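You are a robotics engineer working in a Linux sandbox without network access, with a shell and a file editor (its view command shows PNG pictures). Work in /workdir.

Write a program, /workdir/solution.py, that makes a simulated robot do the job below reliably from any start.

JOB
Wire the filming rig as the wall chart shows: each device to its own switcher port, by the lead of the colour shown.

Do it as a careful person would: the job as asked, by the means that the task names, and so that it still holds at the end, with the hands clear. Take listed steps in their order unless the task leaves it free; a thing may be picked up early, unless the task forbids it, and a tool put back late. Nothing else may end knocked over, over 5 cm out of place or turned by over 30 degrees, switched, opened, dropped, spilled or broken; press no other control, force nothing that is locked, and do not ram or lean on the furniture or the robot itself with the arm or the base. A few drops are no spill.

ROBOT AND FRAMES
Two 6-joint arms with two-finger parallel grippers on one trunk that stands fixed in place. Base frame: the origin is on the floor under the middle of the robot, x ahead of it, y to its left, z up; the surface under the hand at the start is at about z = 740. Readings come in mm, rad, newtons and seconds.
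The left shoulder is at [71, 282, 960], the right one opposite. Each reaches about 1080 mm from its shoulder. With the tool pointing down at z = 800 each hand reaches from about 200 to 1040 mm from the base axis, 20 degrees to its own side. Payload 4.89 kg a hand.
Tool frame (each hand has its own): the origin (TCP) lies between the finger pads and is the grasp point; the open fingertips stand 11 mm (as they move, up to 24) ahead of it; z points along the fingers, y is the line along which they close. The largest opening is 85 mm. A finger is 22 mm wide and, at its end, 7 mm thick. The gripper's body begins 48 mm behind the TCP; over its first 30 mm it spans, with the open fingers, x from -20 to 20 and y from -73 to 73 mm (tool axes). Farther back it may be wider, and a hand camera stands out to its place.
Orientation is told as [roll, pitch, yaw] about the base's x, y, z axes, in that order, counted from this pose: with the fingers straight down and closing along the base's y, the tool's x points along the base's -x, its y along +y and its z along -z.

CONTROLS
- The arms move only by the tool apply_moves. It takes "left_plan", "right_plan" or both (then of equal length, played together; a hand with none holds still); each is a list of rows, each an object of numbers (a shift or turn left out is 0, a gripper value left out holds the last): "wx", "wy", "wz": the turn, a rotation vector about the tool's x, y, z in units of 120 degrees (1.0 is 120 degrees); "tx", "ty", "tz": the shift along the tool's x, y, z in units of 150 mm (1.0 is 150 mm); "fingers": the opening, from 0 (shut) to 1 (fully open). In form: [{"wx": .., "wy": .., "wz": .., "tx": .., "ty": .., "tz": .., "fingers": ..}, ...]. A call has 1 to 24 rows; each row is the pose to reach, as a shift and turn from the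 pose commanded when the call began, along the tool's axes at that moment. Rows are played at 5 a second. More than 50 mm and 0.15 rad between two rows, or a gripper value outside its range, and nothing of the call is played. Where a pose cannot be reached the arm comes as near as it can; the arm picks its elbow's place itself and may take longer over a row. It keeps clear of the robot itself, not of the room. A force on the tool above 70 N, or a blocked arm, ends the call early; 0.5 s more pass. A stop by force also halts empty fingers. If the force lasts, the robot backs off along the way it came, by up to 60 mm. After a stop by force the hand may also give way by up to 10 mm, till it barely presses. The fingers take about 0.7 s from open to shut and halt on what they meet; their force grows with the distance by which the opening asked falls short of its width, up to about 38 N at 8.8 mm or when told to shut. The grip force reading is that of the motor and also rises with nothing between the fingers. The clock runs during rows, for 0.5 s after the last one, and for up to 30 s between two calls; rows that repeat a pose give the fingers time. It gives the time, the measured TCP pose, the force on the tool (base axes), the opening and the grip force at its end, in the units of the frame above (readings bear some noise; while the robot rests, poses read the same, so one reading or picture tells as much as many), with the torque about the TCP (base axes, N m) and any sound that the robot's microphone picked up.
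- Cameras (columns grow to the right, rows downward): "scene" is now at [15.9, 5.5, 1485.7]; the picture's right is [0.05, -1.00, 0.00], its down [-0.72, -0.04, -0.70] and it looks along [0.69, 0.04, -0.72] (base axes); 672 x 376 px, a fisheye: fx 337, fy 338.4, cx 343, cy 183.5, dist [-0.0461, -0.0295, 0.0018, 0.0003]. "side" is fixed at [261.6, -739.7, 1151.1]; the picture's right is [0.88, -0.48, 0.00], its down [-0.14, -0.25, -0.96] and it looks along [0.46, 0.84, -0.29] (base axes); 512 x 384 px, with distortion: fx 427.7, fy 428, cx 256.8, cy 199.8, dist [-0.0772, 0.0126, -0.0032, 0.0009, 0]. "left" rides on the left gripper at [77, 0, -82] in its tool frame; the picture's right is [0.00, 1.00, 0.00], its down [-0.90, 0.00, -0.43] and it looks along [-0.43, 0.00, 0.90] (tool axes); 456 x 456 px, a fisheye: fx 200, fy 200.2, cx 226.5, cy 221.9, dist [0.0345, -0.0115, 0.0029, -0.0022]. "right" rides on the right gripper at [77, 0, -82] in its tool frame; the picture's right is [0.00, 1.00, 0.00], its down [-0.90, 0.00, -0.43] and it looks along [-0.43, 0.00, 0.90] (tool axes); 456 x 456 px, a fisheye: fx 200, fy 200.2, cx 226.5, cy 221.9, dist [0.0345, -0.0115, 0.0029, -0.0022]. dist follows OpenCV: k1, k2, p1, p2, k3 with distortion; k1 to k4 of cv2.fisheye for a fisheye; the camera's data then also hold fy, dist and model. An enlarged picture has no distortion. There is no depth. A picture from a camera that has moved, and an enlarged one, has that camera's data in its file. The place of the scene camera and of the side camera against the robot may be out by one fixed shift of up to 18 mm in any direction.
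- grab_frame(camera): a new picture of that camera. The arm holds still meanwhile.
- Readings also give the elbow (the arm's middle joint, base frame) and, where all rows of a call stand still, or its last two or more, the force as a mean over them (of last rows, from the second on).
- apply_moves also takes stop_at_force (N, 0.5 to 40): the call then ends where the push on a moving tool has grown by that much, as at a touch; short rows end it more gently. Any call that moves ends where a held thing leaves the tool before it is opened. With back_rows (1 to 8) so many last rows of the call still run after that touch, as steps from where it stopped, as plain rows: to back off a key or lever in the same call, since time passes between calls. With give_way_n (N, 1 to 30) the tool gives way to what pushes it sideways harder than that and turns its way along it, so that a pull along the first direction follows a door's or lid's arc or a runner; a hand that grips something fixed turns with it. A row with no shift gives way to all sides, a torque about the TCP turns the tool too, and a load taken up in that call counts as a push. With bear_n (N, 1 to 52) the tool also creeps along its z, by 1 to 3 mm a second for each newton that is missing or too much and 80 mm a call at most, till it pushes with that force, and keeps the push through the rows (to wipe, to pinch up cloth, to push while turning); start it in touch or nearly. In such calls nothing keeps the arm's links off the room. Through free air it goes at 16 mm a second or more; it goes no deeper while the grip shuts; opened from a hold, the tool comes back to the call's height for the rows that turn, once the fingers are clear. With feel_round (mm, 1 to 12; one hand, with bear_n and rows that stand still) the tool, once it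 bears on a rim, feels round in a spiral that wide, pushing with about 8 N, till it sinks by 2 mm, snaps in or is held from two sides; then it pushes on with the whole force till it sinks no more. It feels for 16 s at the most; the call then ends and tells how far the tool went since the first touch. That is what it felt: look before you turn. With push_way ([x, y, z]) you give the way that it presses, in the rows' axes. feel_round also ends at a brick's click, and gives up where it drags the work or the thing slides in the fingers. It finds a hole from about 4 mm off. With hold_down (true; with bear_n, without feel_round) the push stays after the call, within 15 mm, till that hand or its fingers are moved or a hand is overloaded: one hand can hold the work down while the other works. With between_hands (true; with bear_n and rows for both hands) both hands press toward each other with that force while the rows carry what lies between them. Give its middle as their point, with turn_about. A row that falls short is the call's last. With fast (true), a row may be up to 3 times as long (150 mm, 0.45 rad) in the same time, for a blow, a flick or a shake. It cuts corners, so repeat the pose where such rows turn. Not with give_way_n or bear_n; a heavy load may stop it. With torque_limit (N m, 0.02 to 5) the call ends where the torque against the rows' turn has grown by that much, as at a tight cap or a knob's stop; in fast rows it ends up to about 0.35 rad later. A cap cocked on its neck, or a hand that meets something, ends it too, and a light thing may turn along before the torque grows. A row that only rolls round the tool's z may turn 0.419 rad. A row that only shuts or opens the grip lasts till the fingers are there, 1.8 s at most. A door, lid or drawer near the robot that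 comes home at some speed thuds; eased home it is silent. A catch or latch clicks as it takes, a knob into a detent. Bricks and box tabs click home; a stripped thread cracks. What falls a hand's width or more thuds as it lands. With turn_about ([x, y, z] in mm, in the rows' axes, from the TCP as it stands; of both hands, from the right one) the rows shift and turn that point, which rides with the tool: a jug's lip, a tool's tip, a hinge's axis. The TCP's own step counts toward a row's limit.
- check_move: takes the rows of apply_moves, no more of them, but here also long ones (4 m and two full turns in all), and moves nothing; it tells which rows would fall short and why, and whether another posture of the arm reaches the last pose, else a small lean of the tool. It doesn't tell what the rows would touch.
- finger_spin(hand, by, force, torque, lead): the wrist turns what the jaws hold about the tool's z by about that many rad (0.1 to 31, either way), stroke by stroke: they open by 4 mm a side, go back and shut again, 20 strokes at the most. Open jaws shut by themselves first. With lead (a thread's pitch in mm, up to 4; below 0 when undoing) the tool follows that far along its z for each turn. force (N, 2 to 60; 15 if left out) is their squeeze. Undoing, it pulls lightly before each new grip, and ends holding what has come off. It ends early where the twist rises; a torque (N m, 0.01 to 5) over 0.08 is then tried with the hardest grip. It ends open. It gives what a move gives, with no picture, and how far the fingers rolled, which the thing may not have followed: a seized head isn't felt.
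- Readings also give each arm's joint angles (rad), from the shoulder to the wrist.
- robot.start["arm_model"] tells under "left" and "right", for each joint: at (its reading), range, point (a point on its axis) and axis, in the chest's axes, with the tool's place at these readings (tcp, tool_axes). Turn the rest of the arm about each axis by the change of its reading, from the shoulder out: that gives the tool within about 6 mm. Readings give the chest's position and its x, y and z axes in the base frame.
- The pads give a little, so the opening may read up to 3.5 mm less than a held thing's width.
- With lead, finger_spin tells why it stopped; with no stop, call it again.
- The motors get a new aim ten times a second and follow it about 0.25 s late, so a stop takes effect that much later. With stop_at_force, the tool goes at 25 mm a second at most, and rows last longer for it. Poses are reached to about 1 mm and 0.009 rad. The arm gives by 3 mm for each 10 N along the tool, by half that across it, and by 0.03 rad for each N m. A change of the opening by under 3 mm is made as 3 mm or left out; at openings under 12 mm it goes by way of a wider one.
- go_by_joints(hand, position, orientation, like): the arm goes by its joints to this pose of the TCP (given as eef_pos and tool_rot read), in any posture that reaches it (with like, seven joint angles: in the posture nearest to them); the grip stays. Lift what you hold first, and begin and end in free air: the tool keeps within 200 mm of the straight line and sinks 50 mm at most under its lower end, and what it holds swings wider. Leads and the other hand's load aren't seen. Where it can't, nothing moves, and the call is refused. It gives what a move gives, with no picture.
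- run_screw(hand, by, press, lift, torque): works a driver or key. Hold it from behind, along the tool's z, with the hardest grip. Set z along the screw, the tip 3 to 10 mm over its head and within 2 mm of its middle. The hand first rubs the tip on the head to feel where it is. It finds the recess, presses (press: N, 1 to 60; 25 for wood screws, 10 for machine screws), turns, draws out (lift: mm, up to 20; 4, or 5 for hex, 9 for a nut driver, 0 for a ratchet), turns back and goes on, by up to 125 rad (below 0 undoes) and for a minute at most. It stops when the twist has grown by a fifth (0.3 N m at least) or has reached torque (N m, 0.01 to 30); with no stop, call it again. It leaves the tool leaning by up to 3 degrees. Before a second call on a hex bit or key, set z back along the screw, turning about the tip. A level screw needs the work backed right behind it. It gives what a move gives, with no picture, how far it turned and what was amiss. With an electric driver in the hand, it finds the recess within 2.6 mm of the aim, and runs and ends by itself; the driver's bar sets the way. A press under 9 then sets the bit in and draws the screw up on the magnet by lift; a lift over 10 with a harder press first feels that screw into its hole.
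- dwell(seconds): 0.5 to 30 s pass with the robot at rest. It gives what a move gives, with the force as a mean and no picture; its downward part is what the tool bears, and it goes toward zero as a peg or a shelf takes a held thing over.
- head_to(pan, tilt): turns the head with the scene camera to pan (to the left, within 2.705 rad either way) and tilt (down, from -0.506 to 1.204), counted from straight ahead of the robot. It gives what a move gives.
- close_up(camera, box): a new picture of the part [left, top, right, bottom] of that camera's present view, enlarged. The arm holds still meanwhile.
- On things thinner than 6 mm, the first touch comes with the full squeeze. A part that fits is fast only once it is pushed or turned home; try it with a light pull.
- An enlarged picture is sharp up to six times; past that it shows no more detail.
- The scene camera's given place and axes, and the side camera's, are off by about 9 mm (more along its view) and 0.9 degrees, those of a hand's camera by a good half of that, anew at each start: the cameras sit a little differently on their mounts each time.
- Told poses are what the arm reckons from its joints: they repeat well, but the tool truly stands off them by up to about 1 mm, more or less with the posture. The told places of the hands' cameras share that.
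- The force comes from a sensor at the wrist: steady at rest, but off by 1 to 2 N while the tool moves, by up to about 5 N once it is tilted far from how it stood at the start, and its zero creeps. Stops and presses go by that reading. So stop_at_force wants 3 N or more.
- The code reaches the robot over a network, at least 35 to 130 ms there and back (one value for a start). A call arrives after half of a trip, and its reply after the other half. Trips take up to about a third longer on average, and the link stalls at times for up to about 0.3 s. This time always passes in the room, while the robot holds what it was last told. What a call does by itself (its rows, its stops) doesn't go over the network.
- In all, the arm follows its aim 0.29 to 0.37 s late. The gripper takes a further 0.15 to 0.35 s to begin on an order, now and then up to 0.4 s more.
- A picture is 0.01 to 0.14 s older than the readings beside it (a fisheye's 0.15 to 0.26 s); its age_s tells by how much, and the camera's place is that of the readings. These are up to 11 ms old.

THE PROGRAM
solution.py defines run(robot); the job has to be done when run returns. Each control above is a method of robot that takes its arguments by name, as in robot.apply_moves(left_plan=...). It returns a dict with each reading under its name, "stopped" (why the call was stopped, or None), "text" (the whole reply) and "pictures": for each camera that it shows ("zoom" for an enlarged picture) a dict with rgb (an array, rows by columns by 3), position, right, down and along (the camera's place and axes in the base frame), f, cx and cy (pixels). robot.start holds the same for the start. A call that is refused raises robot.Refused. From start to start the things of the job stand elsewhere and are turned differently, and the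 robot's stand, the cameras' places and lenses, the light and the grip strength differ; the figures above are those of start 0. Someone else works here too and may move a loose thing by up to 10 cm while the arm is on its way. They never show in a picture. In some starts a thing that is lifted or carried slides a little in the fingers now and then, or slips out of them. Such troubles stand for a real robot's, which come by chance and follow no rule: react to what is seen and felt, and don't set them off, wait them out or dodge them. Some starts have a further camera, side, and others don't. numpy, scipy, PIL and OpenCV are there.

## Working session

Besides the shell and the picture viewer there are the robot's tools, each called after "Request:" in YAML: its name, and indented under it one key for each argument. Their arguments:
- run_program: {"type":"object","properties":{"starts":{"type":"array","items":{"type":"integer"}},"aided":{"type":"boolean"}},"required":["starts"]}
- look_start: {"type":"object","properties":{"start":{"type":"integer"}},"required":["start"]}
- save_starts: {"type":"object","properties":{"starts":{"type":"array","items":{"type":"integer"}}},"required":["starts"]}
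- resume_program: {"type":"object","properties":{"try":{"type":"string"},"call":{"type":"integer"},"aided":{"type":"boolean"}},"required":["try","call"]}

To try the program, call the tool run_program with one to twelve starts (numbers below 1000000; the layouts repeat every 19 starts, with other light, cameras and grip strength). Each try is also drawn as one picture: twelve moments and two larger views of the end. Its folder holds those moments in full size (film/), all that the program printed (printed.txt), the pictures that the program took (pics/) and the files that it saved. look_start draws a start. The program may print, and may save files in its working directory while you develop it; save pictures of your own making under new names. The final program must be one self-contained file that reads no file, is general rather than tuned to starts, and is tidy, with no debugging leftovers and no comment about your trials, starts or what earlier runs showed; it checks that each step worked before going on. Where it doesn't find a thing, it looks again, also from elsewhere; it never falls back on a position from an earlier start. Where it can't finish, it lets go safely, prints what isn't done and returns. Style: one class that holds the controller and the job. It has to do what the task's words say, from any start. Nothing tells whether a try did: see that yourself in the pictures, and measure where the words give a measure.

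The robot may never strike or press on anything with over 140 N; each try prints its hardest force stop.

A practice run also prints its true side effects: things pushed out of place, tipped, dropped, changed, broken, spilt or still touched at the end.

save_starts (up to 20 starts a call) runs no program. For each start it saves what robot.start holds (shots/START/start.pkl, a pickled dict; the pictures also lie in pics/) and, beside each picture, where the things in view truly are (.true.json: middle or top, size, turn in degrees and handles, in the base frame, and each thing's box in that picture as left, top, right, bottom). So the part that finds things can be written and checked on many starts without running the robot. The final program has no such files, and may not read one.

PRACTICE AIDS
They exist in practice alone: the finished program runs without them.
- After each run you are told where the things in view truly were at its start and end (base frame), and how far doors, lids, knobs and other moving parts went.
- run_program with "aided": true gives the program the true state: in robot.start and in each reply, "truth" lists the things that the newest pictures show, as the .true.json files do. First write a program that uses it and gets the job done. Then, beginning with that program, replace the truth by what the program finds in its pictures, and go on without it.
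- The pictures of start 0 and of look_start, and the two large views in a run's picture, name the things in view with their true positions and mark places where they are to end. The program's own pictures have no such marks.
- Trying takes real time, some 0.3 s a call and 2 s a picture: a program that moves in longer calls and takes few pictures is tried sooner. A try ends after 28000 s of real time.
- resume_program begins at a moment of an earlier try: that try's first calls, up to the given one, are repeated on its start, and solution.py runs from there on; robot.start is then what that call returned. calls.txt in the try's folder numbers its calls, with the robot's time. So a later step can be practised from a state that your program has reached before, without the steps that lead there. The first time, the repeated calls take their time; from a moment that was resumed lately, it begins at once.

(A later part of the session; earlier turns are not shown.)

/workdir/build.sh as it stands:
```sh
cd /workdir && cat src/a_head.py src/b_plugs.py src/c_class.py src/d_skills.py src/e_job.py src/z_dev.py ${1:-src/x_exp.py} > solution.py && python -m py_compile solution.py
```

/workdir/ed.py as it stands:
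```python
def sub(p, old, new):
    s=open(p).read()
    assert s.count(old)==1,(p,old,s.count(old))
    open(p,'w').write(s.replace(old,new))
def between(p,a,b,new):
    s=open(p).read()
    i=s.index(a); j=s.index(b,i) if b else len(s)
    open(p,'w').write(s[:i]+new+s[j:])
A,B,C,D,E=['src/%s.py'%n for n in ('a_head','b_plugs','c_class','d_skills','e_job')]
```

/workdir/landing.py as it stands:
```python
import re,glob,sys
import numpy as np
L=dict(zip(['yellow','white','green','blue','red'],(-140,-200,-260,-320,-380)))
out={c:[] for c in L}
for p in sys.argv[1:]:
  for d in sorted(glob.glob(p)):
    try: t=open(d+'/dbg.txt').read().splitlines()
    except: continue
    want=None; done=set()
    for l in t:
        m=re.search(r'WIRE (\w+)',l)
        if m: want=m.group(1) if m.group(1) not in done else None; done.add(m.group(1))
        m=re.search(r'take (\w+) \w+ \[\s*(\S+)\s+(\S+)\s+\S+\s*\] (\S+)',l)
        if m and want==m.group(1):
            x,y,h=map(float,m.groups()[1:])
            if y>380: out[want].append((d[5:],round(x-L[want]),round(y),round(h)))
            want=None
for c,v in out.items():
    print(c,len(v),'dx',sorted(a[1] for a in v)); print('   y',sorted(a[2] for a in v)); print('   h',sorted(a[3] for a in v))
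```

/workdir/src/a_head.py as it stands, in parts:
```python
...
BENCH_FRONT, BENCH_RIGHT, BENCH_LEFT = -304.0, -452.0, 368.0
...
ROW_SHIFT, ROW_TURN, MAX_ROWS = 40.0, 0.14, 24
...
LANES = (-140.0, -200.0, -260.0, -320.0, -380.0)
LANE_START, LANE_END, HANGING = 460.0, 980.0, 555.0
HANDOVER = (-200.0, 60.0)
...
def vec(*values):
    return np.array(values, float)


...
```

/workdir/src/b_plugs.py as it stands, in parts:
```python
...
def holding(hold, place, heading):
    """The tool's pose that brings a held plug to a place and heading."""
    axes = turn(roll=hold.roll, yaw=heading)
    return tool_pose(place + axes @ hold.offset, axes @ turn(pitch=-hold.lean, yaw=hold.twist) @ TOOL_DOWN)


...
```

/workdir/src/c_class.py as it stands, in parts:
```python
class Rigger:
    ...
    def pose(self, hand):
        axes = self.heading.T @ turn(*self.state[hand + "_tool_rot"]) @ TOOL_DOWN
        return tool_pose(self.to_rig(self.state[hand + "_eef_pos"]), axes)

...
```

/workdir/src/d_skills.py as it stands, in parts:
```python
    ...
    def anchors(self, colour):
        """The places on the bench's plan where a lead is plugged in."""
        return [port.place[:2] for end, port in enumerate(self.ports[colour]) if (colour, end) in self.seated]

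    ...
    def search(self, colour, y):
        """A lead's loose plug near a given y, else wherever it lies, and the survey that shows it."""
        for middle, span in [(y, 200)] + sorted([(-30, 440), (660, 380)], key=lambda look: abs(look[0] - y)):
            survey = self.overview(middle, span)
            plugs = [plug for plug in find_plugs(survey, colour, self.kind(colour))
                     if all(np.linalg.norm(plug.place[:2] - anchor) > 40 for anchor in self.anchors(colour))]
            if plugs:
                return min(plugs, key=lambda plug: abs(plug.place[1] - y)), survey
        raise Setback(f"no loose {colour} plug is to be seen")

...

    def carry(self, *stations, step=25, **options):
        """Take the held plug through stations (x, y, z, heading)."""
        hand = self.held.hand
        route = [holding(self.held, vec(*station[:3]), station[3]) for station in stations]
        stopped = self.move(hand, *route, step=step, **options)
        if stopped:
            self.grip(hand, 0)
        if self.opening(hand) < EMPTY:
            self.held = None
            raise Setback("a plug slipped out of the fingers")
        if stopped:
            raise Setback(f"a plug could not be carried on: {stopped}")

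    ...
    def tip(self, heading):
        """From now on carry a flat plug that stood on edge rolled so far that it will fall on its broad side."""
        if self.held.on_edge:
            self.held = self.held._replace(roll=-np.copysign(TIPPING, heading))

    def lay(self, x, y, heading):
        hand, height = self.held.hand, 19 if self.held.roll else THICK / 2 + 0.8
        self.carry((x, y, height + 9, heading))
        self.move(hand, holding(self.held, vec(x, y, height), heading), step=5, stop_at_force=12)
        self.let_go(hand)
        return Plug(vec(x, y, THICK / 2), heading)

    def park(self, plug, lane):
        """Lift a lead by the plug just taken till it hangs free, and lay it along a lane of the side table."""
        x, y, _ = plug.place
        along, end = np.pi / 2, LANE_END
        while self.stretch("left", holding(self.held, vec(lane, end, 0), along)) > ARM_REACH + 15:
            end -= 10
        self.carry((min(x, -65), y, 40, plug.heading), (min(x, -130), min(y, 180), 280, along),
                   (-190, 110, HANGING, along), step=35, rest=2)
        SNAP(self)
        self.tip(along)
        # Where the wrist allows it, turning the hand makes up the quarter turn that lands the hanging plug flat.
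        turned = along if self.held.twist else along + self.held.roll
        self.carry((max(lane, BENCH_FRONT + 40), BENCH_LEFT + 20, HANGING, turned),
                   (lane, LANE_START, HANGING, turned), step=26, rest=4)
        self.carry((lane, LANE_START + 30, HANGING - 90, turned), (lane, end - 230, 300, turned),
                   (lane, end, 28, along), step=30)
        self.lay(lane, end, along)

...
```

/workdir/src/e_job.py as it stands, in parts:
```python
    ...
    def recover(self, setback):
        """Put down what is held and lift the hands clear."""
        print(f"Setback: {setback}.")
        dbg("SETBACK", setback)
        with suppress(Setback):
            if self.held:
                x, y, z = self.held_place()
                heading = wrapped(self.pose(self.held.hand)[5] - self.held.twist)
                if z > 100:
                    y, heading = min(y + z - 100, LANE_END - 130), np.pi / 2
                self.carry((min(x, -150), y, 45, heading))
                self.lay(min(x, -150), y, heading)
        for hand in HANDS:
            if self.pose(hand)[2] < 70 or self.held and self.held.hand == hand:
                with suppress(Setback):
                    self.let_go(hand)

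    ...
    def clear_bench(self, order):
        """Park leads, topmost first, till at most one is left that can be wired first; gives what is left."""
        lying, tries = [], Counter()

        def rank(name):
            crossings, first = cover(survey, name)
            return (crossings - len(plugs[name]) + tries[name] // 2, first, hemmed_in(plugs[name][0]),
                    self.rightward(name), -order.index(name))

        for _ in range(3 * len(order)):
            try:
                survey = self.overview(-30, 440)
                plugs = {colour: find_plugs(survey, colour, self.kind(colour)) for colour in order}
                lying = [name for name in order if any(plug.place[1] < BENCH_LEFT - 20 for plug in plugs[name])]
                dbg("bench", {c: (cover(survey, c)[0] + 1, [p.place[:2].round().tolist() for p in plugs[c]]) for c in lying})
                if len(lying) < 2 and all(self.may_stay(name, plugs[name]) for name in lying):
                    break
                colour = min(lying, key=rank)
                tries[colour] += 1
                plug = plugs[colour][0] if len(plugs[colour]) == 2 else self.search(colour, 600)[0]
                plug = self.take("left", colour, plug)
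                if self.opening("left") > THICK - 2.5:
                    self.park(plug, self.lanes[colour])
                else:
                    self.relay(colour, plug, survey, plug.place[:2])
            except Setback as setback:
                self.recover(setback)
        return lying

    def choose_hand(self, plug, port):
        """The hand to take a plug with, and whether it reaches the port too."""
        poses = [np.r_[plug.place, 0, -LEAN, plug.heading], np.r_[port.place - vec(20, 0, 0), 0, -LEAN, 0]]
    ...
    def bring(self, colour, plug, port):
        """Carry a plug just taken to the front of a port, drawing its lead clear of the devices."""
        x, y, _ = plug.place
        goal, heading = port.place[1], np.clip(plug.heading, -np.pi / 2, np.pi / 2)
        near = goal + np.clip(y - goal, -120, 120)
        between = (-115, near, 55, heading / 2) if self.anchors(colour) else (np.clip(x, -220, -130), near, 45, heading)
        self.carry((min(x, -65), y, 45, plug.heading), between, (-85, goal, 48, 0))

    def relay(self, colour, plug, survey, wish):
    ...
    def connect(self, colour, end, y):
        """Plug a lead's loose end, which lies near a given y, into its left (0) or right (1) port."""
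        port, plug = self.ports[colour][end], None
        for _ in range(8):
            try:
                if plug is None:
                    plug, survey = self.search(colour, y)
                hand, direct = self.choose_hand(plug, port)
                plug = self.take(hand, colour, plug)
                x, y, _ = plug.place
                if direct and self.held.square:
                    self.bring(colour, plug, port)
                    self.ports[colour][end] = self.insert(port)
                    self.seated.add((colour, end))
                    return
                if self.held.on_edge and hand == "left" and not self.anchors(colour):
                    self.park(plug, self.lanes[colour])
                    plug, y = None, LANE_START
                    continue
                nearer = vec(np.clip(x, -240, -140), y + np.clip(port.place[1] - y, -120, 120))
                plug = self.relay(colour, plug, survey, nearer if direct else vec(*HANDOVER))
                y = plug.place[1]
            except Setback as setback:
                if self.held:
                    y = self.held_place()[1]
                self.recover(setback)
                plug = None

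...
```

View /workdir/runs/026_start66/far.png

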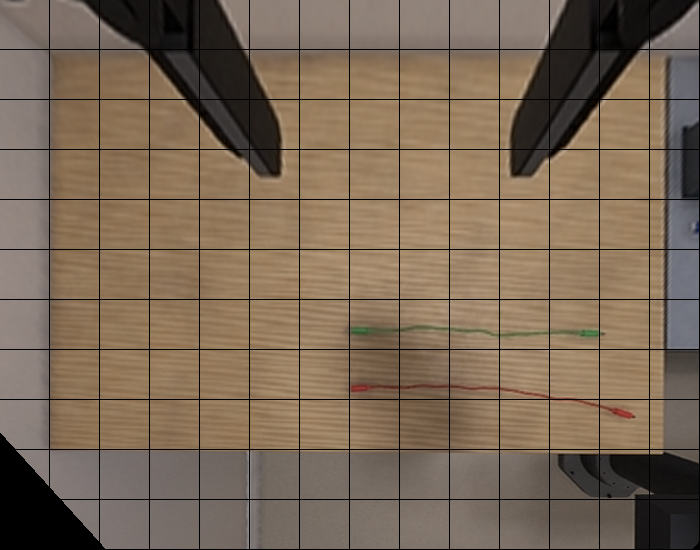

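```bash
cd /workdir && rm -rf src_024 && cp -r src src_024 && python - <<'E'
from ed import *
sub(A, "LANE_START, LANE_END, HANGING = 460.0, 980.0, 555.0", "LANE_START, LANE_END, LANE_LENGTH, HANGING = 570.0, 1100.0, 520.0, 555.0")
sub(D, "[(-30, 440), (660, 380)]", "[(-30, 440), (750, 410)]")
sub(D, '''    def carry(self, *stations, step=25, **options):
        """Take the held plug through stations (x, y, z, heading)."""
        hand = self.held.hand
        route = [holding(self.held, vec(*station[:3]), station[3]) for station in stations]
''', '''    def carry(self, *stations, step=25, eased=False, **options):
        """Take the held plug through stations (x, y, z, heading) or, gently eased in and out, to a single one."""
        hand = self.held.hand
        route = [holding(self.held, vec(*station[:3]), station[3]) for station in stations]
        if eased:
            start, time = self.pose(hand), np.linspace(0, 1, MAX_ROWS + 1)[1:, None]
            route, step = start + (route[0] - start) * time ** 3 * (10 - 15 * time + 6 * time ** 2), ROW_SHIFT + 8
''')
between(D, "        self.carry((min(x, -65), y, 40, plug.heading), (min(x, -130), min(y, 180), 280, along),", "        self.lay(lane, end, along)", '''        start = max(end - LANE_LENGTH, BENCH_LEFT + 125)
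        self.carry((min(x, -65), y, 40, plug.heading), (np.clip(x, -250, -130), min(y, 180), 280, along),
                   (-190, 110, 400, along), step=35)
        # A swinging plug would miss its lane, or catch in the gap between the tables.
        self.carry((-190, 110, HANGING, along), step=5, stop_at_force=8)
        self.tip(along)
        # Where the wrist allows it, turning the hand makes up the quarter turn that lands the hanging plug flat.
        turned = along if self.held.twist else along + self.held.roll
        for over in (max(lane, BENCH_FRONT + 44), lane):
            self.carry((over, start, HANGING, turned), eased=True)
        self.carry((lane, start + 30, HANGING - 90, turned), (lane, end - 230, 300, turned), (lane, end, 28, along),
                   step=30)
''')
sub(E, "LANE_END - 130", "LANE_END - 250")
sub(E, '''        between = (-115, near, 55, heading / 2) if self.anchors(colour) else (np.clip(x, -220, -130), near, 45, heading)
        self.carry((min(x, -65), y, 45, plug.heading), between, (-85, goal, 48, 0))
''', '''        between = [(np.clip(x, -220, -130), past, 45, heading) for past in (min(y, BENCH_LEFT + 60), near)]
        if self.anchors(colour):
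            between = [(-115, near, 55, heading / 2)]
        self.carry((min(x, -65), y, 45, plug.heading), *between, (-85, goal, 48, 0))
''')
sub(E, '''        port, plug = self.ports[colour][end], None
        for _ in range(8):''', '''        port, plug = self.ports[colour][end], None
        for attempt in range(8):''')
sub(E, '''                self.recover(setback)
                plug = None
''', '''                self.recover(setback)
                if plug is None and attempt > 1:
                    return
                plug = None
''')
E
grep -n "def park" -A26 src/d_skills.py; grep -v "push\|  at \|eased\|gauge\|aim\|snap" runs/024_start68/dbg.txt | grep -B8 -A8 SETBACK | cut -c1-200;  grep -B45 SETBACK runs/024_start68/dbg.txt | cut -c1-200
```

```text
188:    def park(self, plug, lane):
189-        """Lift a lead by the plug just taken till it hangs free, and lay it along a lane of the side table."""
190-        x, y, _ = plug.place
191-        along, end = np.pi / 2, LANE_END
192-        while self.stretch("left", holding(self.held, vec(lane, end, 0), along)) > ARM_REACH + 15:
193-            end -= 10
194-        start = max(end - LANE_LENGTH, BENCH_LEFT + 125)
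195-        self.carry((min(x, -65), y, 40, plug.heading), (np.clip(x, -250, -130), min(y, 180), 280, along),
196-                   (-190, 110, 400, along), step=35)
197-        # A swinging plug would miss its lane, or catch in the gap between the tables.
198-        self.carry((-190, 110, HANGING, along), step=5, stop_at_force=8)
199-        self.tip(along)
200-        # Where the wrist allows it, turning the hand makes up the quarter turn that lands the hanging plug flat.
201-        turned = along if self.held.twist else along + self.held.roll
202-        for over in (max(lane, BENCH_FRONT + 44), lane):
203-            self.carry((over, start, HANGING, turned), eased=True)
204-        self.carry((lane, start + 30, HANGING - 90, turned), (lane, end - 230, 300, turned), (lane, end, 28, along),
205-                   step=30)
206-        self.lay(lane, end, along)
207-
208-    # Plugging in
209-
210-    def view_port(self, hand, place, length):
211-        """An enlarged picture of a port and of the given length before it."""
212-        return self.look(hand, place + corners((-length, 0), (-21, 21), (-8, 8)))
213-
214-    def check_hold(self, view, kind):
[323 462s]   grip 16.8 [-5.753  0.    20.215] [-5.987  0.    20.089] 0.985 [ 0.098 -0.401 -0.3  ]
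[337 481s] WIRE green
[349 498s]   take green left [-266.883  525.533    6.   ] -92.624 1 5 True short 1.994 [-2.111 -2.089  8.5  ]
[351 500s]   grip 12.0 [-6.308 -0.    19.906] [-6.003  0.    20.164] -0.006 [-0.101 -0.199  0.7  ]
[361 524s]   take green right [-199.069   57.113    6.   ] -89.693 1 5 True short 2.994 [-0.502 -0.397  7.5  ]
[363 526s]   grip 11.5 [-5.981 -0.    20.306] [-6.003  0.    20.164] 0.994 [-0.196  0.801  0.9  ]
[388 569s]   take green right [-217.234  183.428    6.   ] 86.938 1 5 True short 2.994 [-1.805 -0.991  5.7  ]
[390 571s]   grip 12.0 [-6.498  0.    20.406] [-6.003  0.    20.164] 0.994 [-0.499  0.103 -0.2  ]
[406 593s] SETBACK a plug did not go home
[422 623s]   take green right [-154.436    4.241    6.   ] 0.467 1 5 True short 2.794 [-1.599  0.208  6.   ]
[424 625s]   grip 12.0 [-5.649 -0.    19.706] [-6.003  0.    20.164] 0.794 [ 0.405  0.898 -0.1  ]
[439 644s] WIRE blue
[451 661s]   take blue left [-314.136  527.642    6.   ] -91.021 1 5 True short 2.112 [ 1.391 -1.807  6.9  ]
[453 664s]   grip 20.0 [-6.143 -0.    20.088] [-5.966  0.    19.992] 0.112 [ 0.395 -1.002  0.   ]
[479 699s]   take blue left [-249.078  389.708    6.   ] 99.288 1 4 False short -0.623 [ 0.299 -0.102  0.5  ]
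[480 700s]   grip 20.0 [-1.039  0.    21.8  ] [-1.     0.    22.323] 0.0 [ 0.099 -0.101  0.7  ]
[489 712s]   take blue left [-243.731  270.185    6.   ] 78.077 1 5 True short 2.112 [-1.392  1.607  5.7  ]
[300 423s]   aim [ 0.     0.041 -0.338] [-0.373  0.041 -0.053]
[302 425s]   aim [ 0.    -0.203 -0.282] [-0.308 -0.203 -0.042]
[305 429s]   at [-3.648  0.24  -0.51 ] [-0.296  0.802 -0.3  ]
[306 430s]   push [ 1.952  0.169 -0.21 ] [-11.204  -0.842   3.6  ] [-0.002 -0.223 -0.   ] False
[307 432s]   > apply_moves  snap
[307 432s]   push [6.933 0.343 0.083] [-11.706  -1.04    2.3  ] [-0.002 -0.222 -0.   ] True
[308 433s]   eased [ 7.847  0.348 -0.269] [ 2.498 -0.313 -0.7  ]
[321 460s]   take white right [-199.35   168.594    6.   ] 85.886 1 5 True short 2.985 [-1.706 -1.091  5.9  ]
[323 462s]   grip 16.8 [-5.753  0.    20.215] [-5.987  0.    20.089] 0.985 [ 0.098 -0.401 -0.3  ]
[326 468s]   gauge 0.6 2.0 5.42
[326 468s]   aim [ 0.    -0.385  1.302] [ 1.438 -0.385  0.206]
[328 469s]   aim [ 0.    -0.484  1.026] [ 1.133 -0.484  0.163]
[331 473s]   at [-3.276  0.699  0.2  ] [-0.096  0.701 -0.3  ]
[332 474s]   push [3.467 0.628 0.042] [-7.702 -0.46   1.5  ] [ 0.002 -0.237 -0.005] False
[333 476s]   push [ 5.844  0.425 -0.03 ] [-16.008  -1.417   2.   ] [-0.    -0.241  0.002] False
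[334 477s]   > apply_moves  snap
[334 477s]   push [10.644  0.3   -0.13 ] [-16.204  -0.816   2.1  ] [-0.    -0.241  0.002] True
[335 478s]   eased [10.677  0.307 -0.342] [-4.098  0.321 -0.8  ]
[337 481s] WIRE green
[349 498s]   take green left [-266.883  525.533    6.   ] -92.624 1 5 True short 1.994 [-2.111 -2.089  8.5  ]
[351 500s]   grip 12.0 [-6.308 -0.    19.906] [-6.003  0.    20.164] -0.006 [-0.101 -0.199  0.7  ]
[361 524s]   take green right [-199.069   57.113    6.   ] -89.693 1 5 True short 2.994 [-0.502 -0.397  7.5  ]
[363 526s]   grip 11.5 [-5.981 -0.    20.306] [-6.003  0.    20.164] 0.994 [-0.196  0.801  0.9  ]
[366 532s]   gauge -0.8 -1.0 3.168
[366 532s]   aim [-0.    -1.159 -0.53 ] [-0.587 -1.159 -0.085]
[368 534s]   aim [ 0.    -1.028 -0.508] [-0.552 -1.028 -0.072]
[371 538s]   at [-3.853 -0.309  0.259] [-0.096  0.701 -0.4  ]
[372 539s]   push [ 4.128 -0.012  0.255] [-5.903 -0.47   2.6  ] [ 0.005 -0.194 -0.006] False
[373 541s]   push [ 8.627 -0.007  0.631] [-8.705 -0.855  2.1  ] [ 0.005 -0.189 -0.   ] False
[374 542s]   > apply_moves  snap
[374 542s]   push [12.649  0.096  0.536] [-9.098  0.447  2.1  ] [-0.004 -0.19   0.002] True
[375 543s]   eased [12.609  0.097  0.45 ] [-3.596  0.819  1.   ]
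[388 569s]   take green right [-217.234  183.428    6.   ] 86.938 1 5 True short 2.994 [-1.805 -0.991  5.7  ]
[390 571s]   grip 12.0 [-6.498  0.    20.406] [-6.003  0.    20.164] 0.994 [-0.499  0.103 -0.2  ]
[393 576s]   gauge -0.6 -1.5 3.239
[393 576s]   aim [-0.    -0.487  1.277] [ 1.417 -0.487  0.21 ]
[395 578s]   aim [-0.    -0.4    0.943] [ 1.025 -0.4    0.135]
[398 582s]   at [-3.612 -0.583 -0.028] [-0.695  1.004 -0.5  ]
[399 583s]   push [ 4.433 -0.065  0.608] [-3.899  0.12   0.8  ] [-0.    -0.183 -0.001] False
[400 585s]   push [ 9.033 -0.083  0.608] [-7.397  0.638  1.5  ] [-0.    -0.183 -0.   ] False
[401 586s]   push [10.291 -0.09   0.572] [-16.401  -0.115   3.3  ] [-0.    -0.176 -0.   ] False
[402 587s]   push [12.852  0.123  0.062] [-24.908  -1.471   4.2  ] [-0.004 -0.174  0.002] False
[403 588s]   push [16.933  0.018  1.008] [-27.108  -1.56    5.2  ] [ 0.002 -0.183 -0.   ] False
[404 590s]   push [19.472 -0.101  1.292] [-32.512  -2.332   5.3  ] [ 0.002 -0.18  -0.001] False
[405 591s]   eased [19.415 -0.063  1.11 ] [-5.194  1.227  2.1  ]
[406 593s] SETBACK a plug did not go home
```

```bash
cd /workdir && sh build.sh && awk 'length>120' src/[a-e]_*.py | grep -v "dbg("
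```

```text
(no output)
```

Request:
run_program:
  starts: [66,71,75,76,77,78,79,80,81,82,83,84]

```text
start 66: the program ran to its end; ended at 668 s after 478 calls; force stops 0; side effects: none; picture: runs/027_start66/film.png
truly, at the start (base frame, mm): red lead middle [699.0, 12.0, 748.0]; red plug middle [630.0, 259.0, 746.0], turned 21.0 degrees; red plug middle [716.0, -247.0, 746.0], turned -174.0 degrees; blue lead middle [709.0, 203.0, 743.0]; blue plug middle [699.0, 430.0, 746.0], turned 3.0 degrees; blue plug middle [720.0, -25.0, 746.0], turned -177.0 degrees; green lead middle [580.0, 161.0, 743.0]; green plug middle [598.0, 390.0, 746.0], turned -5.0 degrees; green plug middle [561.0, -68.0, 746.0], turned 175.0 degrees; white lead middle [611.0, -7.0, 743.0]; white plug middle [611.0, 256.0, 746.0], turned 2.0 degrees; white plug middle [609.0, -269.0, 746.0], turned 180.0 degrees; yellow lead middle [667.0, 100.0, 743.0]; yellow plug middle [655.0, 362.0, 746.0], turned 5.0 degrees; yellow plug middle [674.0, -162.0, 746.0], turned -178.0 degrees
truly, at the end (base frame, mm): red lead middle [610.0, 315.0, 752.0]; red plug middle [740.0, 427.0, 772.0], turned -90.0 degrees; red plug middle [739.0, 215.0, 772.0], turned -90.0 degrees; blue lead middle [623.0, 230.0, 752.0]; blue plug middle [739.0, 307.0, 772.0], turned -90.0 degrees; blue plug middle [739.0, 171.0, 771.0], turned -90.0 degrees; green lead middle [626.0, 26.0, 754.0]; green plug middle [742.0, 127.0, 772.0], turned -90.0 degrees; green plug middle [742.0, -53.0, 772.0], turned -90.0 degrees; white lead middle [611.0, -37.0, 751.0]; white plug middle [739.0, 83.0, 771.0], turned -90.0 degrees; white plug middle [739.0, -143.0, 771.0], turned -90.0 degrees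; yellow lead middle [620.0, -111.0, 752.0]; yellow plug middle [739.0, 39.0, 771.0], turned -90.0 degrees; yellow plug middle [739.0, -253.0, 772.0], turned -90.0 degrees
All leads are wired.

start 71: the program ran to its end; ended at 714 s after 477 calls; force stops 0; side effects: none; picture: runs/027_start71/film.png
truly, at the start (base frame, mm): red lead middle [715.0, -1.0, 743.0]; red plug middle [743.0, 250.0, 746.0], turned 13.0 degrees; red plug middle [690.0, -257.0, 746.0], turned 174.0 degrees; blue lead middle [723.0, 132.0, 745.0]; blue plug middle [672.0, 352.0, 746.0], turned 13.0 degrees; blue plug middle [760.0, -93.0, 746.0], turned -171.0 degrees; green lead middle [528.0, 127.0, 743.0]; green plug middle [529.0, 357.0, 746.0], turned 0.0 degrees; green plug middle [527.0, -103.0, 746.0], turned 180.0 degrees; white lead middle [695.0, 83.0, 743.0]; white plug middle [717.0, 344.0, 746.0], turned 1.0 degrees; white plug middle [674.0, -179.0, 746.0], turned 175.0 degrees; yellow lead middle [578.0, -57.0, 743.0]; yellow plug middle [606.0, 204.0, 746.0], turned -6.0 degrees; yellow plug middle [550.0, -318.0, 746.0], turned 174.0 degrees
truly, at the end (base frame, mm): red lead middle [659.0, 258.0, 753.0]; red plug middle [788.0, 378.0, 772.0], turned -90.0 degrees; red plug middle [790.0, 165.0, 772.0], turned -90.0 degrees; blue lead middle [673.0, 180.0, 752.0]; blue plug middle [789.0, 257.0, 772.0], turned -90.0 degrees; blue plug middle [789.0, 121.0, 771.0], turned -89.0 degrees; green lead middle [676.0, -23.0, 754.0]; green plug middle [792.0, 78.0, 772.0], turned -91.0 degrees; green plug middle [792.0, -102.0, 772.0], turned -90.0 degrees; white lead middle [661.0, -85.0, 751.0]; white plug middle [789.0, 33.0, 772.0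], turned -90.0 degrees; white plug middle [789.0, -192.0, 771.0], turned -91.0 degrees; yellow lead middle [669.0, -160.0, 752.0]; yellow plug middle [789.0, -10.0, 772.0], turned -90.0 degrees; yellow plug middle [788.0, -302.0, 771.0], turned -93.0 degrees
All leads are wired.

start 75: the program ran to its end; ended at 763 s after 500 calls; force stops 0; side effects: none; picture: runs/027_start75/film.png
truly, at the start (base frame, mm): red lead middle [645.0, 67.0, 745.0]; red plug middle [649.0, 329.0, 746.0], turned -1.0 degrees; red plug middle [660.0, -194.0, 746.0], turned -177.0 degrees; blue lead middle [775.0, -62.0, 743.0]; blue plug middle [807.0, 163.0, 746.0], turned -8.0 degrees; blue plug middle [742.0, -287.0, 746.0], turned 172.0 degrees; green lead middle [659.0, 40.0, 743.0]; green plug middle [710.0, 263.0, 746.0], turned -10.0 degrees; green plug middle [604.0, -182.0, 746.0], turned 168.0 degrees; white lead middle [708.0, -67.0, 743.0]; white plug middle [714.0, 195.0, 746.0], turned -1.0 degrees; white plug middle [701.0, -330.0, 746.0], turned 179.0 degrees; yellow lead middle [642.0, -62.0, 744.0]; yellow plug middle [637.0, 197.0, 746.0], turned 1.0 degrees; yellow plug middle [653.0, -320.0, 746.0], turned -169.0 degrees
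truly, at the end (base frame, mm): red lead middle [710.0, 212.0, 753.0]; red plug middle [840.0, 328.0, 772.0], turned -90.0 degrees; red plug middle [839.0, 116.0, 772.0], turned -90.0 degrees; blue lead middle [723.0, 131.0, 753.0]; blue plug middle [839.0, 207.0, 772.0], turned -90.0 degrees; blue plug middle [839.0, 71.0, 772.0], turned -90.0 degrees; green lead middle [725.0, -69.0, 754.0]; green plug middle [842.0, 28.0, 772.0], turned -90.0 degrees; green plug middle [842.0, -153.0, 772.0], turned -90.0 degrees; white lead middle [711.0, -136.0, 753.0]; white plug middle [839.0, -16.0, 772.0], turned -90.0 degrees; white plug middle [839.0, -242.0, 772.0], turned -90.0 degrees; yellow lead middle [720.0, -210.0, 752.0]; yellow plug middle [839.0, -61.0, 772.0], turned -89.0 degrees; yellow plug middle [839.0, -352.0, 771.0], turned -91.0 degrees
All leads are wired.

start 76: the program ran to its end; ended at 734 s after 478 calls; force stops 0; side effects: none; picture: runs/027_start76/film.png
truly, at the start (base frame, mm): red lead middle [691.0, 108.0, 745.0]; red plug middle [628.0, 363.0, 746.0], turned 11.0 degrees; red plug middle [743.0, -149.0, 746.0], turned -176.0 degrees; blue lead middle [720.0, 137.0, 743.0]; blue plug middle [704.0, 363.0, 746.0], turned 0.0 degrees; blue plug middle [754.0, -88.0, 746.0], turned -176.0 degrees; green lead middle [537.0, 45.0, 743.0]; green plug middle [528.0, 275.0, 746.0], turned 2.0 degrees; green plug middle [546.0, -185.0, 746.0], turned -178.0 degrees; white lead middle [713.0, -65.0, 743.0]; white plug middle [690.0, 197.0, 746.0], turned 5.0 degrees; white plug middle [747.0, -325.0, 746.0], turned -172.0 degrees; yellow lead middle [723.0, 22.0, 744.0]; yellow plug middle [747.0, 271.0, 746.0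], turned 14.0 degrees; yellow plug middle [689.0, -225.0, 746.0], turned -165.0 degrees
truly, at the end (base frame, mm): red lead middle [660.0, 257.0, 753.0]; red plug middle [790.0, 377.0, 772.0], turned -91.0 degrees; red plug middle [790.0, 165.0, 772.0], turned -90.0 degrees; blue lead middle [673.0, 180.0, 752.0]; blue plug middle [789.0, 258.0, 772.0], turned -90.0 degrees; blue plug middle [789.0, 121.0, 771.0], turned -90.0 degrees; green lead middle [676.0, -24.0, 755.0]; green plug middle [792.0, 77.0, 772.0], turned -90.0 degrees; green plug middle [792.0, -102.0, 772.0], turned -90.0 degrees; white lead middle [661.0, -89.0, 751.0]; white plug middle [789.0, 33.0, 771.0], turned -90.0 degrees; white plug middle [788.0, -193.0, 771.0], turned -89.0 degrees; yellow lead middle [670.0, -160.0, 751.0]; yellow plug middle [789.0, -10.0, 771.0], turned -90.0 degrees; yellow plug middle [789.0, -302.0, 771.0], turned -91.0 degrees
All leads are wired.

start 77: the program ran to its end; ended at 874 s after 544 calls; force stops 0; side effects: none; picture: runs/027_start77/film.png
truly, at the start (base frame, mm): red lead middle [695.0, 9.0, 744.0]; red plug middle [729.0, 266.0, 746.0], turned -11.0 degrees; red plug middle [658.0, -246.0, 746.0], turned -176.0 degrees; blue lead middle [786.0, -14.0, 743.0]; blue plug middle [752.0, 211.0, 746.0], turned 8.0 degrees; blue plug middle [824.0, -238.0, 748.0], turned -168.0 degrees; green lead middle [594.0, 36.0, 743.0]; green plug middle [585.0, 266.0, 746.0], turned 2.0 degrees; green plug middle [603.0, -193.0, 746.0], turned -178.0 degrees; white lead middle [820.0, -86.0, 743.0]; white plug middle [823.0, 177.0, 746.0], turned -1.0 degrees; white plug middle [817.0, -348.0, 746.0], turned 179.0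 degrees; yellow lead middle [672.0, -137.0, 743.0]; yellow plug middle [648.0, 125.0, 746.0], turned 5.0 degrees; yellow plug middle [697.0, -398.0, 746.0], turned -175.0 degrees
truly, at the end (base frame, mm): red lead middle [710.0, 155.0, 754.0]; red plug middle [840.0, 277.0, 772.0], turned -90.0 degrees; red plug middle [840.0, 65.0, 772.0], turned -90.0 degrees; blue lead middle [723.0, 79.0, 752.0]; blue plug middle [839.0, 157.0, 772.0], turned -90.0 degrees; blue plug middle [839.0, 21.0, 771.0], turned -90.0 degrees; green lead middle [726.0, -123.0, 754.0]; green plug middle [842.0, -23.0, 772.0], turned -90.0 degrees; green plug middle [842.0, -203.0, 772.0], turned -90.0 degrees; white lead middle [711.0, -187.0, 751.0]; white plug middle [839.0, -66.0, 771.0], turned -90.0 degrees; white plug middle [839.0, -292.0, 771.0], turned -90.0 degrees; yellow lead middle [720.0, -261.0, 750.0]; yellow plug middle [839.0, -111.0, 771.0], turned -89.0 degrees; yellow plug middle [839.0, -402.0, 771.0], turned -90.0 degrees
All leads are wired.

start 78: the program ran to its end; ended at 737 s after 502 calls; force stops 0; side effects: none; picture: runs/027_start78/film.png
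truly, at the start (base frame, mm): red lead middle [672.0, 115.0, 744.0]; red plug middle [637.0, 375.0, 746.0], turned 6.0 degrees; red plug middle [697.0, -146.0, 746.0], turned 178.0 degrees; blue lead middle [774.0, 99.0, 743.0]; blue plug middle [808.0, 324.0, 746.0], turned -8.0 degrees; blue plug middle [740.0, -126.0, 746.0], turned 171.0 degrees; green lead middle [656.0, 135.0, 743.0]; green plug middle [717.0, 355.0, 746.0], turned -10.0 degrees; green plug middle [596.0, -85.0, 746.0], turned 166.0 degrees; white lead middle [750.0, -18.0, 743.0]; white plug middle [723.0, 243.0, 746.0], turned 6.0 degrees; white plug middle [774.0, -280.0, 746.0], turned -175.0 degrees; yellow lead middle [674.0, -31.0, 744.0]; yellow plug middle [615.0, 213.0, 746.0], turned 36.0 degrees; yellow plug middle [696.0, -289.0, 746.0], turned -173.0 degrees
truly, at the end (base frame, mm): red lead middle [710.0, 261.0, 752.0]; red plug middle [840.0, 377.0, 772.0], turned -90.0 degrees; red plug middle [839.0, 166.0, 772.0], turned -90.0 degrees; blue lead middle [723.0, 180.0, 752.0]; blue plug middle [839.0, 257.0, 771.0], turned -90.0 degrees; blue plug middle [839.0, 121.0, 771.0], turned -89.0 degrees; green lead middle [725.0, -18.0, 754.0]; green plug middle [842.0, 78.0, 772.0], turned -90.0 degrees; green plug middle [842.0, -103.0, 772.0], turned -90.0 degrees; white lead middle [711.0, -87.0, 752.0]; white plug middle [839.0, 33.0, 771.0], turned -90.0 degrees; white plug middle [839.0, -192.0, 772.0], turned -90.0 degrees; yellow lead middle [719.0, -161.0, 752.0]; yellow plug middle [838.0, -11.0, 772.0], turned -89.0 degrees; yellow plug middle [839.0, -302.0, 771.0], turned -90.0 degrees
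All leads are wired.

start 79: the program ran to its end; ended at 736 s after 474 calls; force stops 0; side effects: none; picture: runs/027_start79/film.png
truly, at the start (base frame, mm): red lead middle [703.0, 72.0, 743.0]; red plug middle [714.0, 335.0, 746.0], turned -3.0 degrees; red plug middle [712.0, -189.0, 746.0], turned -173.0 degrees; blue lead middle [731.0, 27.0, 743.0]; blue plug middle [733.0, 254.0, 746.0], turned -1.0 degrees; blue plug middle [731.0, -200.0, 746.0], turned -178.0 degrees; green lead middle [629.0, -47.0, 743.0]; green plug middle [609.0, 182.0, 746.0], turned 5.0 degrees; green plug middle [648.0, -277.0, 746.0], turned -175.0 degrees; white lead middle [683.0, -38.0, 743.0]; white plug middle [678.0, 224.0, 746.0], turned 1.0 degrees; white plug middle [689.0, -301.0, 746.0], turned -179.0 degrees; yellow lead middle [578.0, 0.0, 743.0]; yellow plug middle [564.0, 262.0, 746.0], turned 3.0 degrees; yellow plug middle [592.0, -262.0, 746.0], turned -177.0 degrees
truly, at the end (base frame, mm): red lead middle [660.0, 207.0, 754.0]; red plug middle [790.0, 328.0, 772.0], turned -90.0 degrees; red plug middle [789.0, 116.0, 772.0], turned -90.0 degrees; blue lead middle [673.0, 130.0, 752.0]; blue plug middle [789.0, 207.0, 771.0], turned -90.0 degrees; blue plug middle [789.0, 71.0, 771.0], turned -90.0 degrees; green lead middle [675.0, -74.0, 755.0]; green plug middle [791.0, 27.0, 772.0], turned -90.0 degrees; green plug middle [792.0, -153.0, 772.0], turned -90.0 degrees; white lead middle [661.0, -136.0, 751.0]; white plug middle [789.0, -16.0, 771.0], turned -90.0 degrees; white plug middle [789.0, -242.0, 771.0], turned -90.0 degrees; yellow lead middle [669.0, -212.0, 752.0]; yellow plug middle [788.0, -61.0, 771.0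], turned -89.0 degrees; yellow plug middle [789.0, -352.0, 771.0], turned -91.0 degrees
All leads are wired.

start 80: the program ran to its end; ended at 768 s after 504 calls; force stops 0; side effects: none; picture: runs/027_start80/film.png
truly, at the start (base frame, mm): red lead middle [545.0, 31.0, 743.0]; red plug middle [534.0, 294.0, 746.0], turned 2.0 degrees; red plug middle [554.0, -231.0, 746.0], turned -179.0 degrees; blue lead middle [712.0, -5.0, 744.0]; blue plug middle [709.0, 222.0, 746.0], turned 4.0 degrees; blue plug middle [715.0, -231.0, 746.0], turned -177.0 degrees; green lead middle [504.0, -205.0, 743.0]; green plug middle [509.0, 25.0, 746.0], turned -1.0 degrees; green plug middle [498.0, -435.0, 746.0], turned 179.0 degrees; white lead middle [692.0, -136.0, 743.0]; white plug middle [680.0, 125.0, 746.0], turned 8.0 degrees; white plug middle [678.0, -398.0, 746.0], turned 176.0 degrees; yellow lead middle [556.0, -134.0, 743.0]; yellow plug middle [484.0, 112.0, 746.0], turned 30.0 degrees; yellow plug middle [582.0, -395.0, 746.0], turned -177.0 degrees
truly, at the end (base frame, mm): red lead middle [610.0, 158.0, 753.0]; red plug middle [740.0, 277.0, 772.0], turned -90.0 degrees; red plug middle [739.0, 66.0, 772.0], turned -90.0 degrees; blue lead middle [623.0, 80.0, 753.0]; blue plug middle [739.0, 157.0, 772.0], turned -90.0 degrees; blue plug middle [739.0, 21.0, 772.0], turned -90.0 degrees; green lead middle [625.0, -123.0, 754.0]; green plug middle [742.0, -23.0, 771.0], turned -91.0 degrees; green plug middle [741.0, -203.0, 772.0], turned -90.0 degrees; white lead middle [611.0, -188.0, 751.0]; white plug middle [739.0, -67.0, 772.0], turned -90.0 degrees; white plug middle [739.0, -293.0, 771.0], turned -89.0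 degrees; yellow lead middle [620.0, -261.0, 751.0]; yellow plug middle [739.0, -110.0, 772.0], turned -90.0 degrees; yellow plug middle [739.0, -402.0, 771.0], turned -90.0 degrees
All leads are wired.

start 81: the program ran to its end; ended at 680 s after 475 calls; force stops 0; side effects: none; picture: runs/027_start81/film.png
truly, at the start (base frame, mm): red lead middle [630.0, 111.0, 744.0]; red plug middle [584.0, 369.0, 746.0], turned 9.0 degrees; red plug middle [663.0, -147.0, 746.0], turned 171.0 degrees; blue lead middle [626.0, 31.0, 743.0]; blue plug middle [644.0, 255.0, 746.0], turned 0.0 degrees; blue plug middle [610.0, -194.0, 746.0], turned 180.0 degrees; green lead middle [446.0, -1.0, 743.0]; green plug middle [457.0, 229.0, 746.0], turned -3.0 degrees; green plug middle [434.0, -231.0, 746.0], turned 177.0 degrees; white lead middle [586.0, -13.0, 743.0]; white plug middle [570.0, 249.0, 746.0], turned 3.0 degrees; white plug middle [602.0, -275.0, 746.0], turned -177.0 degrees; yellow lead middle [517.0, -76.0, 743.0]; yellow plug middle [516.0, 187.0, 746.0], turned 0.0 degrees; yellow plug middle [518.0, -338.0, 746.0], turned -180.0 degrees
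truly, at the end (base frame, mm): red lead middle [560.0, 256.0, 754.0]; red plug middle [690.0, 377.0, 772.0], turned -90.0 degrees; red plug middle [690.0, 166.0, 772.0], turned -90.0 degrees; blue lead middle [572.0, 180.0, 752.0]; blue plug middle [689.0, 257.0, 771.0], turned -90.0 degrees; blue plug middle [689.0, 121.0, 771.0], turned -89.0 degrees; green lead middle [575.0, -24.0, 754.0]; green plug middle [692.0, 77.0, 771.0], turned -91.0 degrees; green plug middle [691.0, -103.0, 772.0], turned -90.0 degrees; white lead middle [561.0, -86.0, 751.0]; white plug middle [689.0, 33.0, 772.0], turned -90.0 degrees; white plug middle [689.0, -193.0, 771.0], turned -90.0 degrees; yellow lead middle [570.0, -162.0, 752.0]; yellow plug middle [689.0, -11.0, 771.0], turned -89.0 degrees; yellow plug middle [689.0, -302.0, 771.0], turned -90.0 degrees
Setback: a plug slipped out of the fingers.
All leads are wired.

start 82: the program ran to its end; ended at 863 s after 544 calls; force stops 0; side effects: none; picture: runs/027_start82/film.png
truly, at the start (base frame, mm): red lead middle [661.0, -141.0, 743.0]; red plug middle [686.0, 121.0, 746.0], turned -5.0 degrees; red plug middle [636.0, -402.0, 746.0], turned 174.0 degrees; blue lead middle [639.0, -10.0, 743.0]; blue plug middle [652.0, 217.0, 746.0], turned -1.0 degrees; blue plug middle [598.0, -233.0, 746.0], turned 165.0 degrees; green lead middle [558.0, -27.0, 744.0]; green plug middle [609.0, 184.0, 746.0], turned 6.0 degrees; green plug middle [493.0, -235.0, 746.0], turned -176.0 degrees; white lead middle [724.0, -215.0, 743.0]; white plug middle [724.0, 47.0, 746.0], turned 0.0 degrees; white plug middle [724.0, -478.0, 746.0], turned -180.0 degrees; yellow lead middle [562.0, -219.0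, 743.0]; yellow plug middle [538.0, 41.0, 746.0], turned 4.0 degrees; yellow plug middle [582.0, -481.0, 746.0], turned -175.0 degrees
truly, at the end (base frame, mm): red lead middle [609.0, 108.0, 753.0]; red plug middle [739.0, 228.0, 772.0], turned -90.0 degrees; red plug middle [739.0, 16.0, 772.0], turned -90.0 degrees; blue lead middle [623.0, 30.0, 752.0]; blue plug middle [739.0, 108.0, 772.0], turned -90.0 degrees; blue plug middle [739.0, -29.0, 771.0], turned -89.0 degrees; green lead middle [626.0, -172.0, 754.0]; green plug middle [742.0, -72.0, 772.0], turned -91.0 degrees; green plug middle [742.0, -252.0, 772.0], turned -90.0 degrees; white lead middle [611.0, -237.0, 751.0]; white plug middle [739.0, -116.0, 771.0], turned -89.0 degrees; white plug middle [739.0, -342.0, 771.0], turned -90.0 degrees; yellow lead middle [621.0, -311.0, 751.0]; yellow plug middle [739.0, -160.0, 772.0], turned -89.0 degrees; yellow plug middle [739.0, -452.0, 771.0], turned -90.0 degrees
All leads are wired.

start 83: the program ran to its end; ended at 791 s after 524 calls; force stops 0; side effects: none; picture: runs/027_start83/film.png
truly, at the start (base frame, mm): red lead middle [615.0, 19.0, 743.0]; red plug middle [634.0, 279.0, 746.0], turned -9.0 degrees; red plug middle [584.0, -240.0, 746.0], turned 174.0 degrees; blue lead middle [665.0, 223.0, 743.0]; blue plug middle [637.0, 446.0, 746.0], turned 9.0 degrees; blue plug middle [670.0, -4.0, 746.0], turned -176.0 degrees; green lead middle [453.0, 7.0, 744.0]; green plug middle [436.0, 236.0, 746.0], turned 6.0 degrees; green plug middle [482.0, -220.0, 746.0], turned -174.0 degrees; white lead middle [621.0, 121.0, 744.0]; white plug middle [681.0, 376.0, 746.0], turned -9.0 degrees; white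 plug middle [570.0, -135.0, 746.0], turned 169.0 degrees; yellow lead middle [465.0, 20.0, 743.0]; yellow plug middle [489.0, 280.0, 746.0], turned -6.0 degrees; yellow plug middle [446.0, -240.0, 746.0], turned -176.0 degrees
truly, at the end (base frame, mm): red lead middle [559.0, 309.0, 753.0]; red plug middle [690.0, 428.0, 772.0], turned -90.0 degrees; red plug middle [689.0, 216.0, 771.0], turned -90.0 degrees; blue lead middle [573.0, 231.0, 752.0]; blue plug middle [689.0, 308.0, 772.0], turned -90.0 degrees; blue plug middle [689.0, 171.0, 771.0], turned -90.0 degrees; green lead middle [575.0, 25.0, 755.0]; green plug middle [691.0, 128.0, 772.0], turned -91.0 degrees; green plug middle [691.0, -53.0, 772.0], turned -90.0 degrees; white lead middle [561.0, -36.0, 751.0]; white plug middle [689.0, 83.0, 772.0], turned -90.0 degrees; white plug middle [689.0, -143.0, 771.0], turned -90.0 degrees; yellow lead middle [570.0, -110.0, 751.0]; yellow plug middle [689.0, 39.0, 772.0], turned -90.0 degrees; yellow plug middle [689.0, -252.0, 771.0], turned -91.0 degrees
All leads are wired.

start 84: the program ran to its end; ended at 833 s after 541 calls; force stops 0; side effects: none; picture: runs/027_start84/film.png
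truly, at the start (base frame, mm): red lead middle [644.0, 79.0, 743.0]; red plug middle [620.0, 341.0, 746.0], turned 3.0 degrees; red plug middle [670.0, -181.0, 746.0], turned -178.0 degrees; blue lead middle [779.0, -69.0, 743.0]; blue plug middle [777.0, 158.0, 746.0], turned 0.0 degrees; blue plug middle [779.0, -297.0, 746.0], turned -180.0 degrees; green lead middle [612.0, -66.0, 743.0]; green plug middle [610.0, 164.0, 746.0], turned 1.0 degrees; green plug middle [615.0, -296.0, 746.0], turned -179.0 degrees; white lead middle [712.0, -16.0, 743.0]; white plug middle [708.0, 246.0, 746.0], turned 1.0 degrees; white plug middle [715.0, -279.0, 746.0], turned -179.0 degrees; yellow lead middle [651.0, -18.0, 743.0]; yellow plug middle [674.0, 241.0, 746.0], turned -4.0 degrees; yellow plug middle [662.0, -269.0, 746.0], turned -155.0 degrees
truly, at the end (base frame, mm): red lead middle [710.0, 257.0, 753.0]; red plug middle [839.0, 377.0, 772.0], turned -89.0 degrees; red plug middle [840.0, 165.0, 772.0], turned -90.0 degrees; blue lead middle [723.0, 181.0, 752.0]; blue plug middle [839.0, 257.0, 772.0], turned -90.0 degrees; blue plug middle [839.0, 121.0, 771.0], turned -90.0 degrees; green lead middle [725.0, -24.0, 755.0]; green plug middle [842.0, 77.0, 772.0], turned -92.0 degrees; green plug middle [840.0, -102.0, 772.0], turned -90.0 degrees; white lead middle [711.0, -86.0, 751.0]; white plug middle [839.0, 33.0, 771.0], turned -90.0 degrees; white plug middle [839.0, -192.0, 771.0], turned -90.0 degrees; yellow lead middle [721.0, -161.0, 750.0]; yellow plug middle [839.0, -10.0, 772.0], turned -90.0 degrees; yellow plug middle [839.0, -302.0, 771.0], turned -90.0 degrees
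Setback: the fingers landed on something beside the white plug.
All leads are wired.
```

```bash
cd /workdir && ls runs | tail -13 | tr '\n' ' ' && echo && python landing.py 'runs/027_*' && grep -h "SETBACK\|  > apply_moves stop\|thud" runs/027_*/dbg.txt | cut -c1-170; grep -h "home " runs/027_*/dbg.txt | awk '{print $6}' | sort -n | sed -n '1,4p;$p'; grep -h " fit " runs/027_*/dbg.txt | awk '{print $4}' | sort | uniq -c
```

```text
026_start66 027_start66 027_start71 027_start75 027_start76 027_start77 027_start78 027_start79 027_start80 027_start81 027_start82 027_start83 027_start84 
yellow 8 dx [-4, -2, -1, -1, 0, 0, 0, 1]
   y [489, 497, 526, 536, 567, 576, 577, 577]
   h [-93, -93, -92, -92, -92, -92, -92, -92]
white 10 dx [-8, -7, -7, -7, -3, -3, -3, -3, -2, -1]
   y [488, 494, 533, 547, 573, 573, 575, 575, 575, 577]
   h [-93, -93, -93, -92, -92, -92, -92, -92, -91, -91]
green 10 dx [-7, -6, -6, -4, -4, -4, -3, -3, -3, -2]
   y [643, 644, 644, 645, 645, 645, 645, 646, 646, 647]
   h [-93, -93, -93, -93, -92, -92, -92, -92, -92, -92]
blue 12 dx [-2, -1, 0, 1, 2, 2, 2, 2, 3, 4, 4, 5]
   y [646, 646, 646, 647, 647, 647, 647, 648, 648, 649, 650, 650]
   h [-92, -92, -92, -92, -92, -92, -92, -92, -92, -92, -92, -91]
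red 12 dx [-11, -10, -8, -8, -6, -6, -6, -5, -5, -4, -3, -1]
   y [572, 574, 574, 574, 575, 575, 575, 576, 576, 576, 577, 577]
   h [-94, -94, -94, -94, -93, -93, -93, -93, -93, -93, -93, -92]
[145 215s]   > apply_moves stopped in row 5 (left hand): the held thing left the tool; the commanded pose is now the measured one thud
[146 216s] SETBACK a plug slipped out of the fingers
[115 161s] SETBACK the fingers landed on something beside the white plug
-3.618
-2.788
-2.508
-2.205
1.553
     24 10
```

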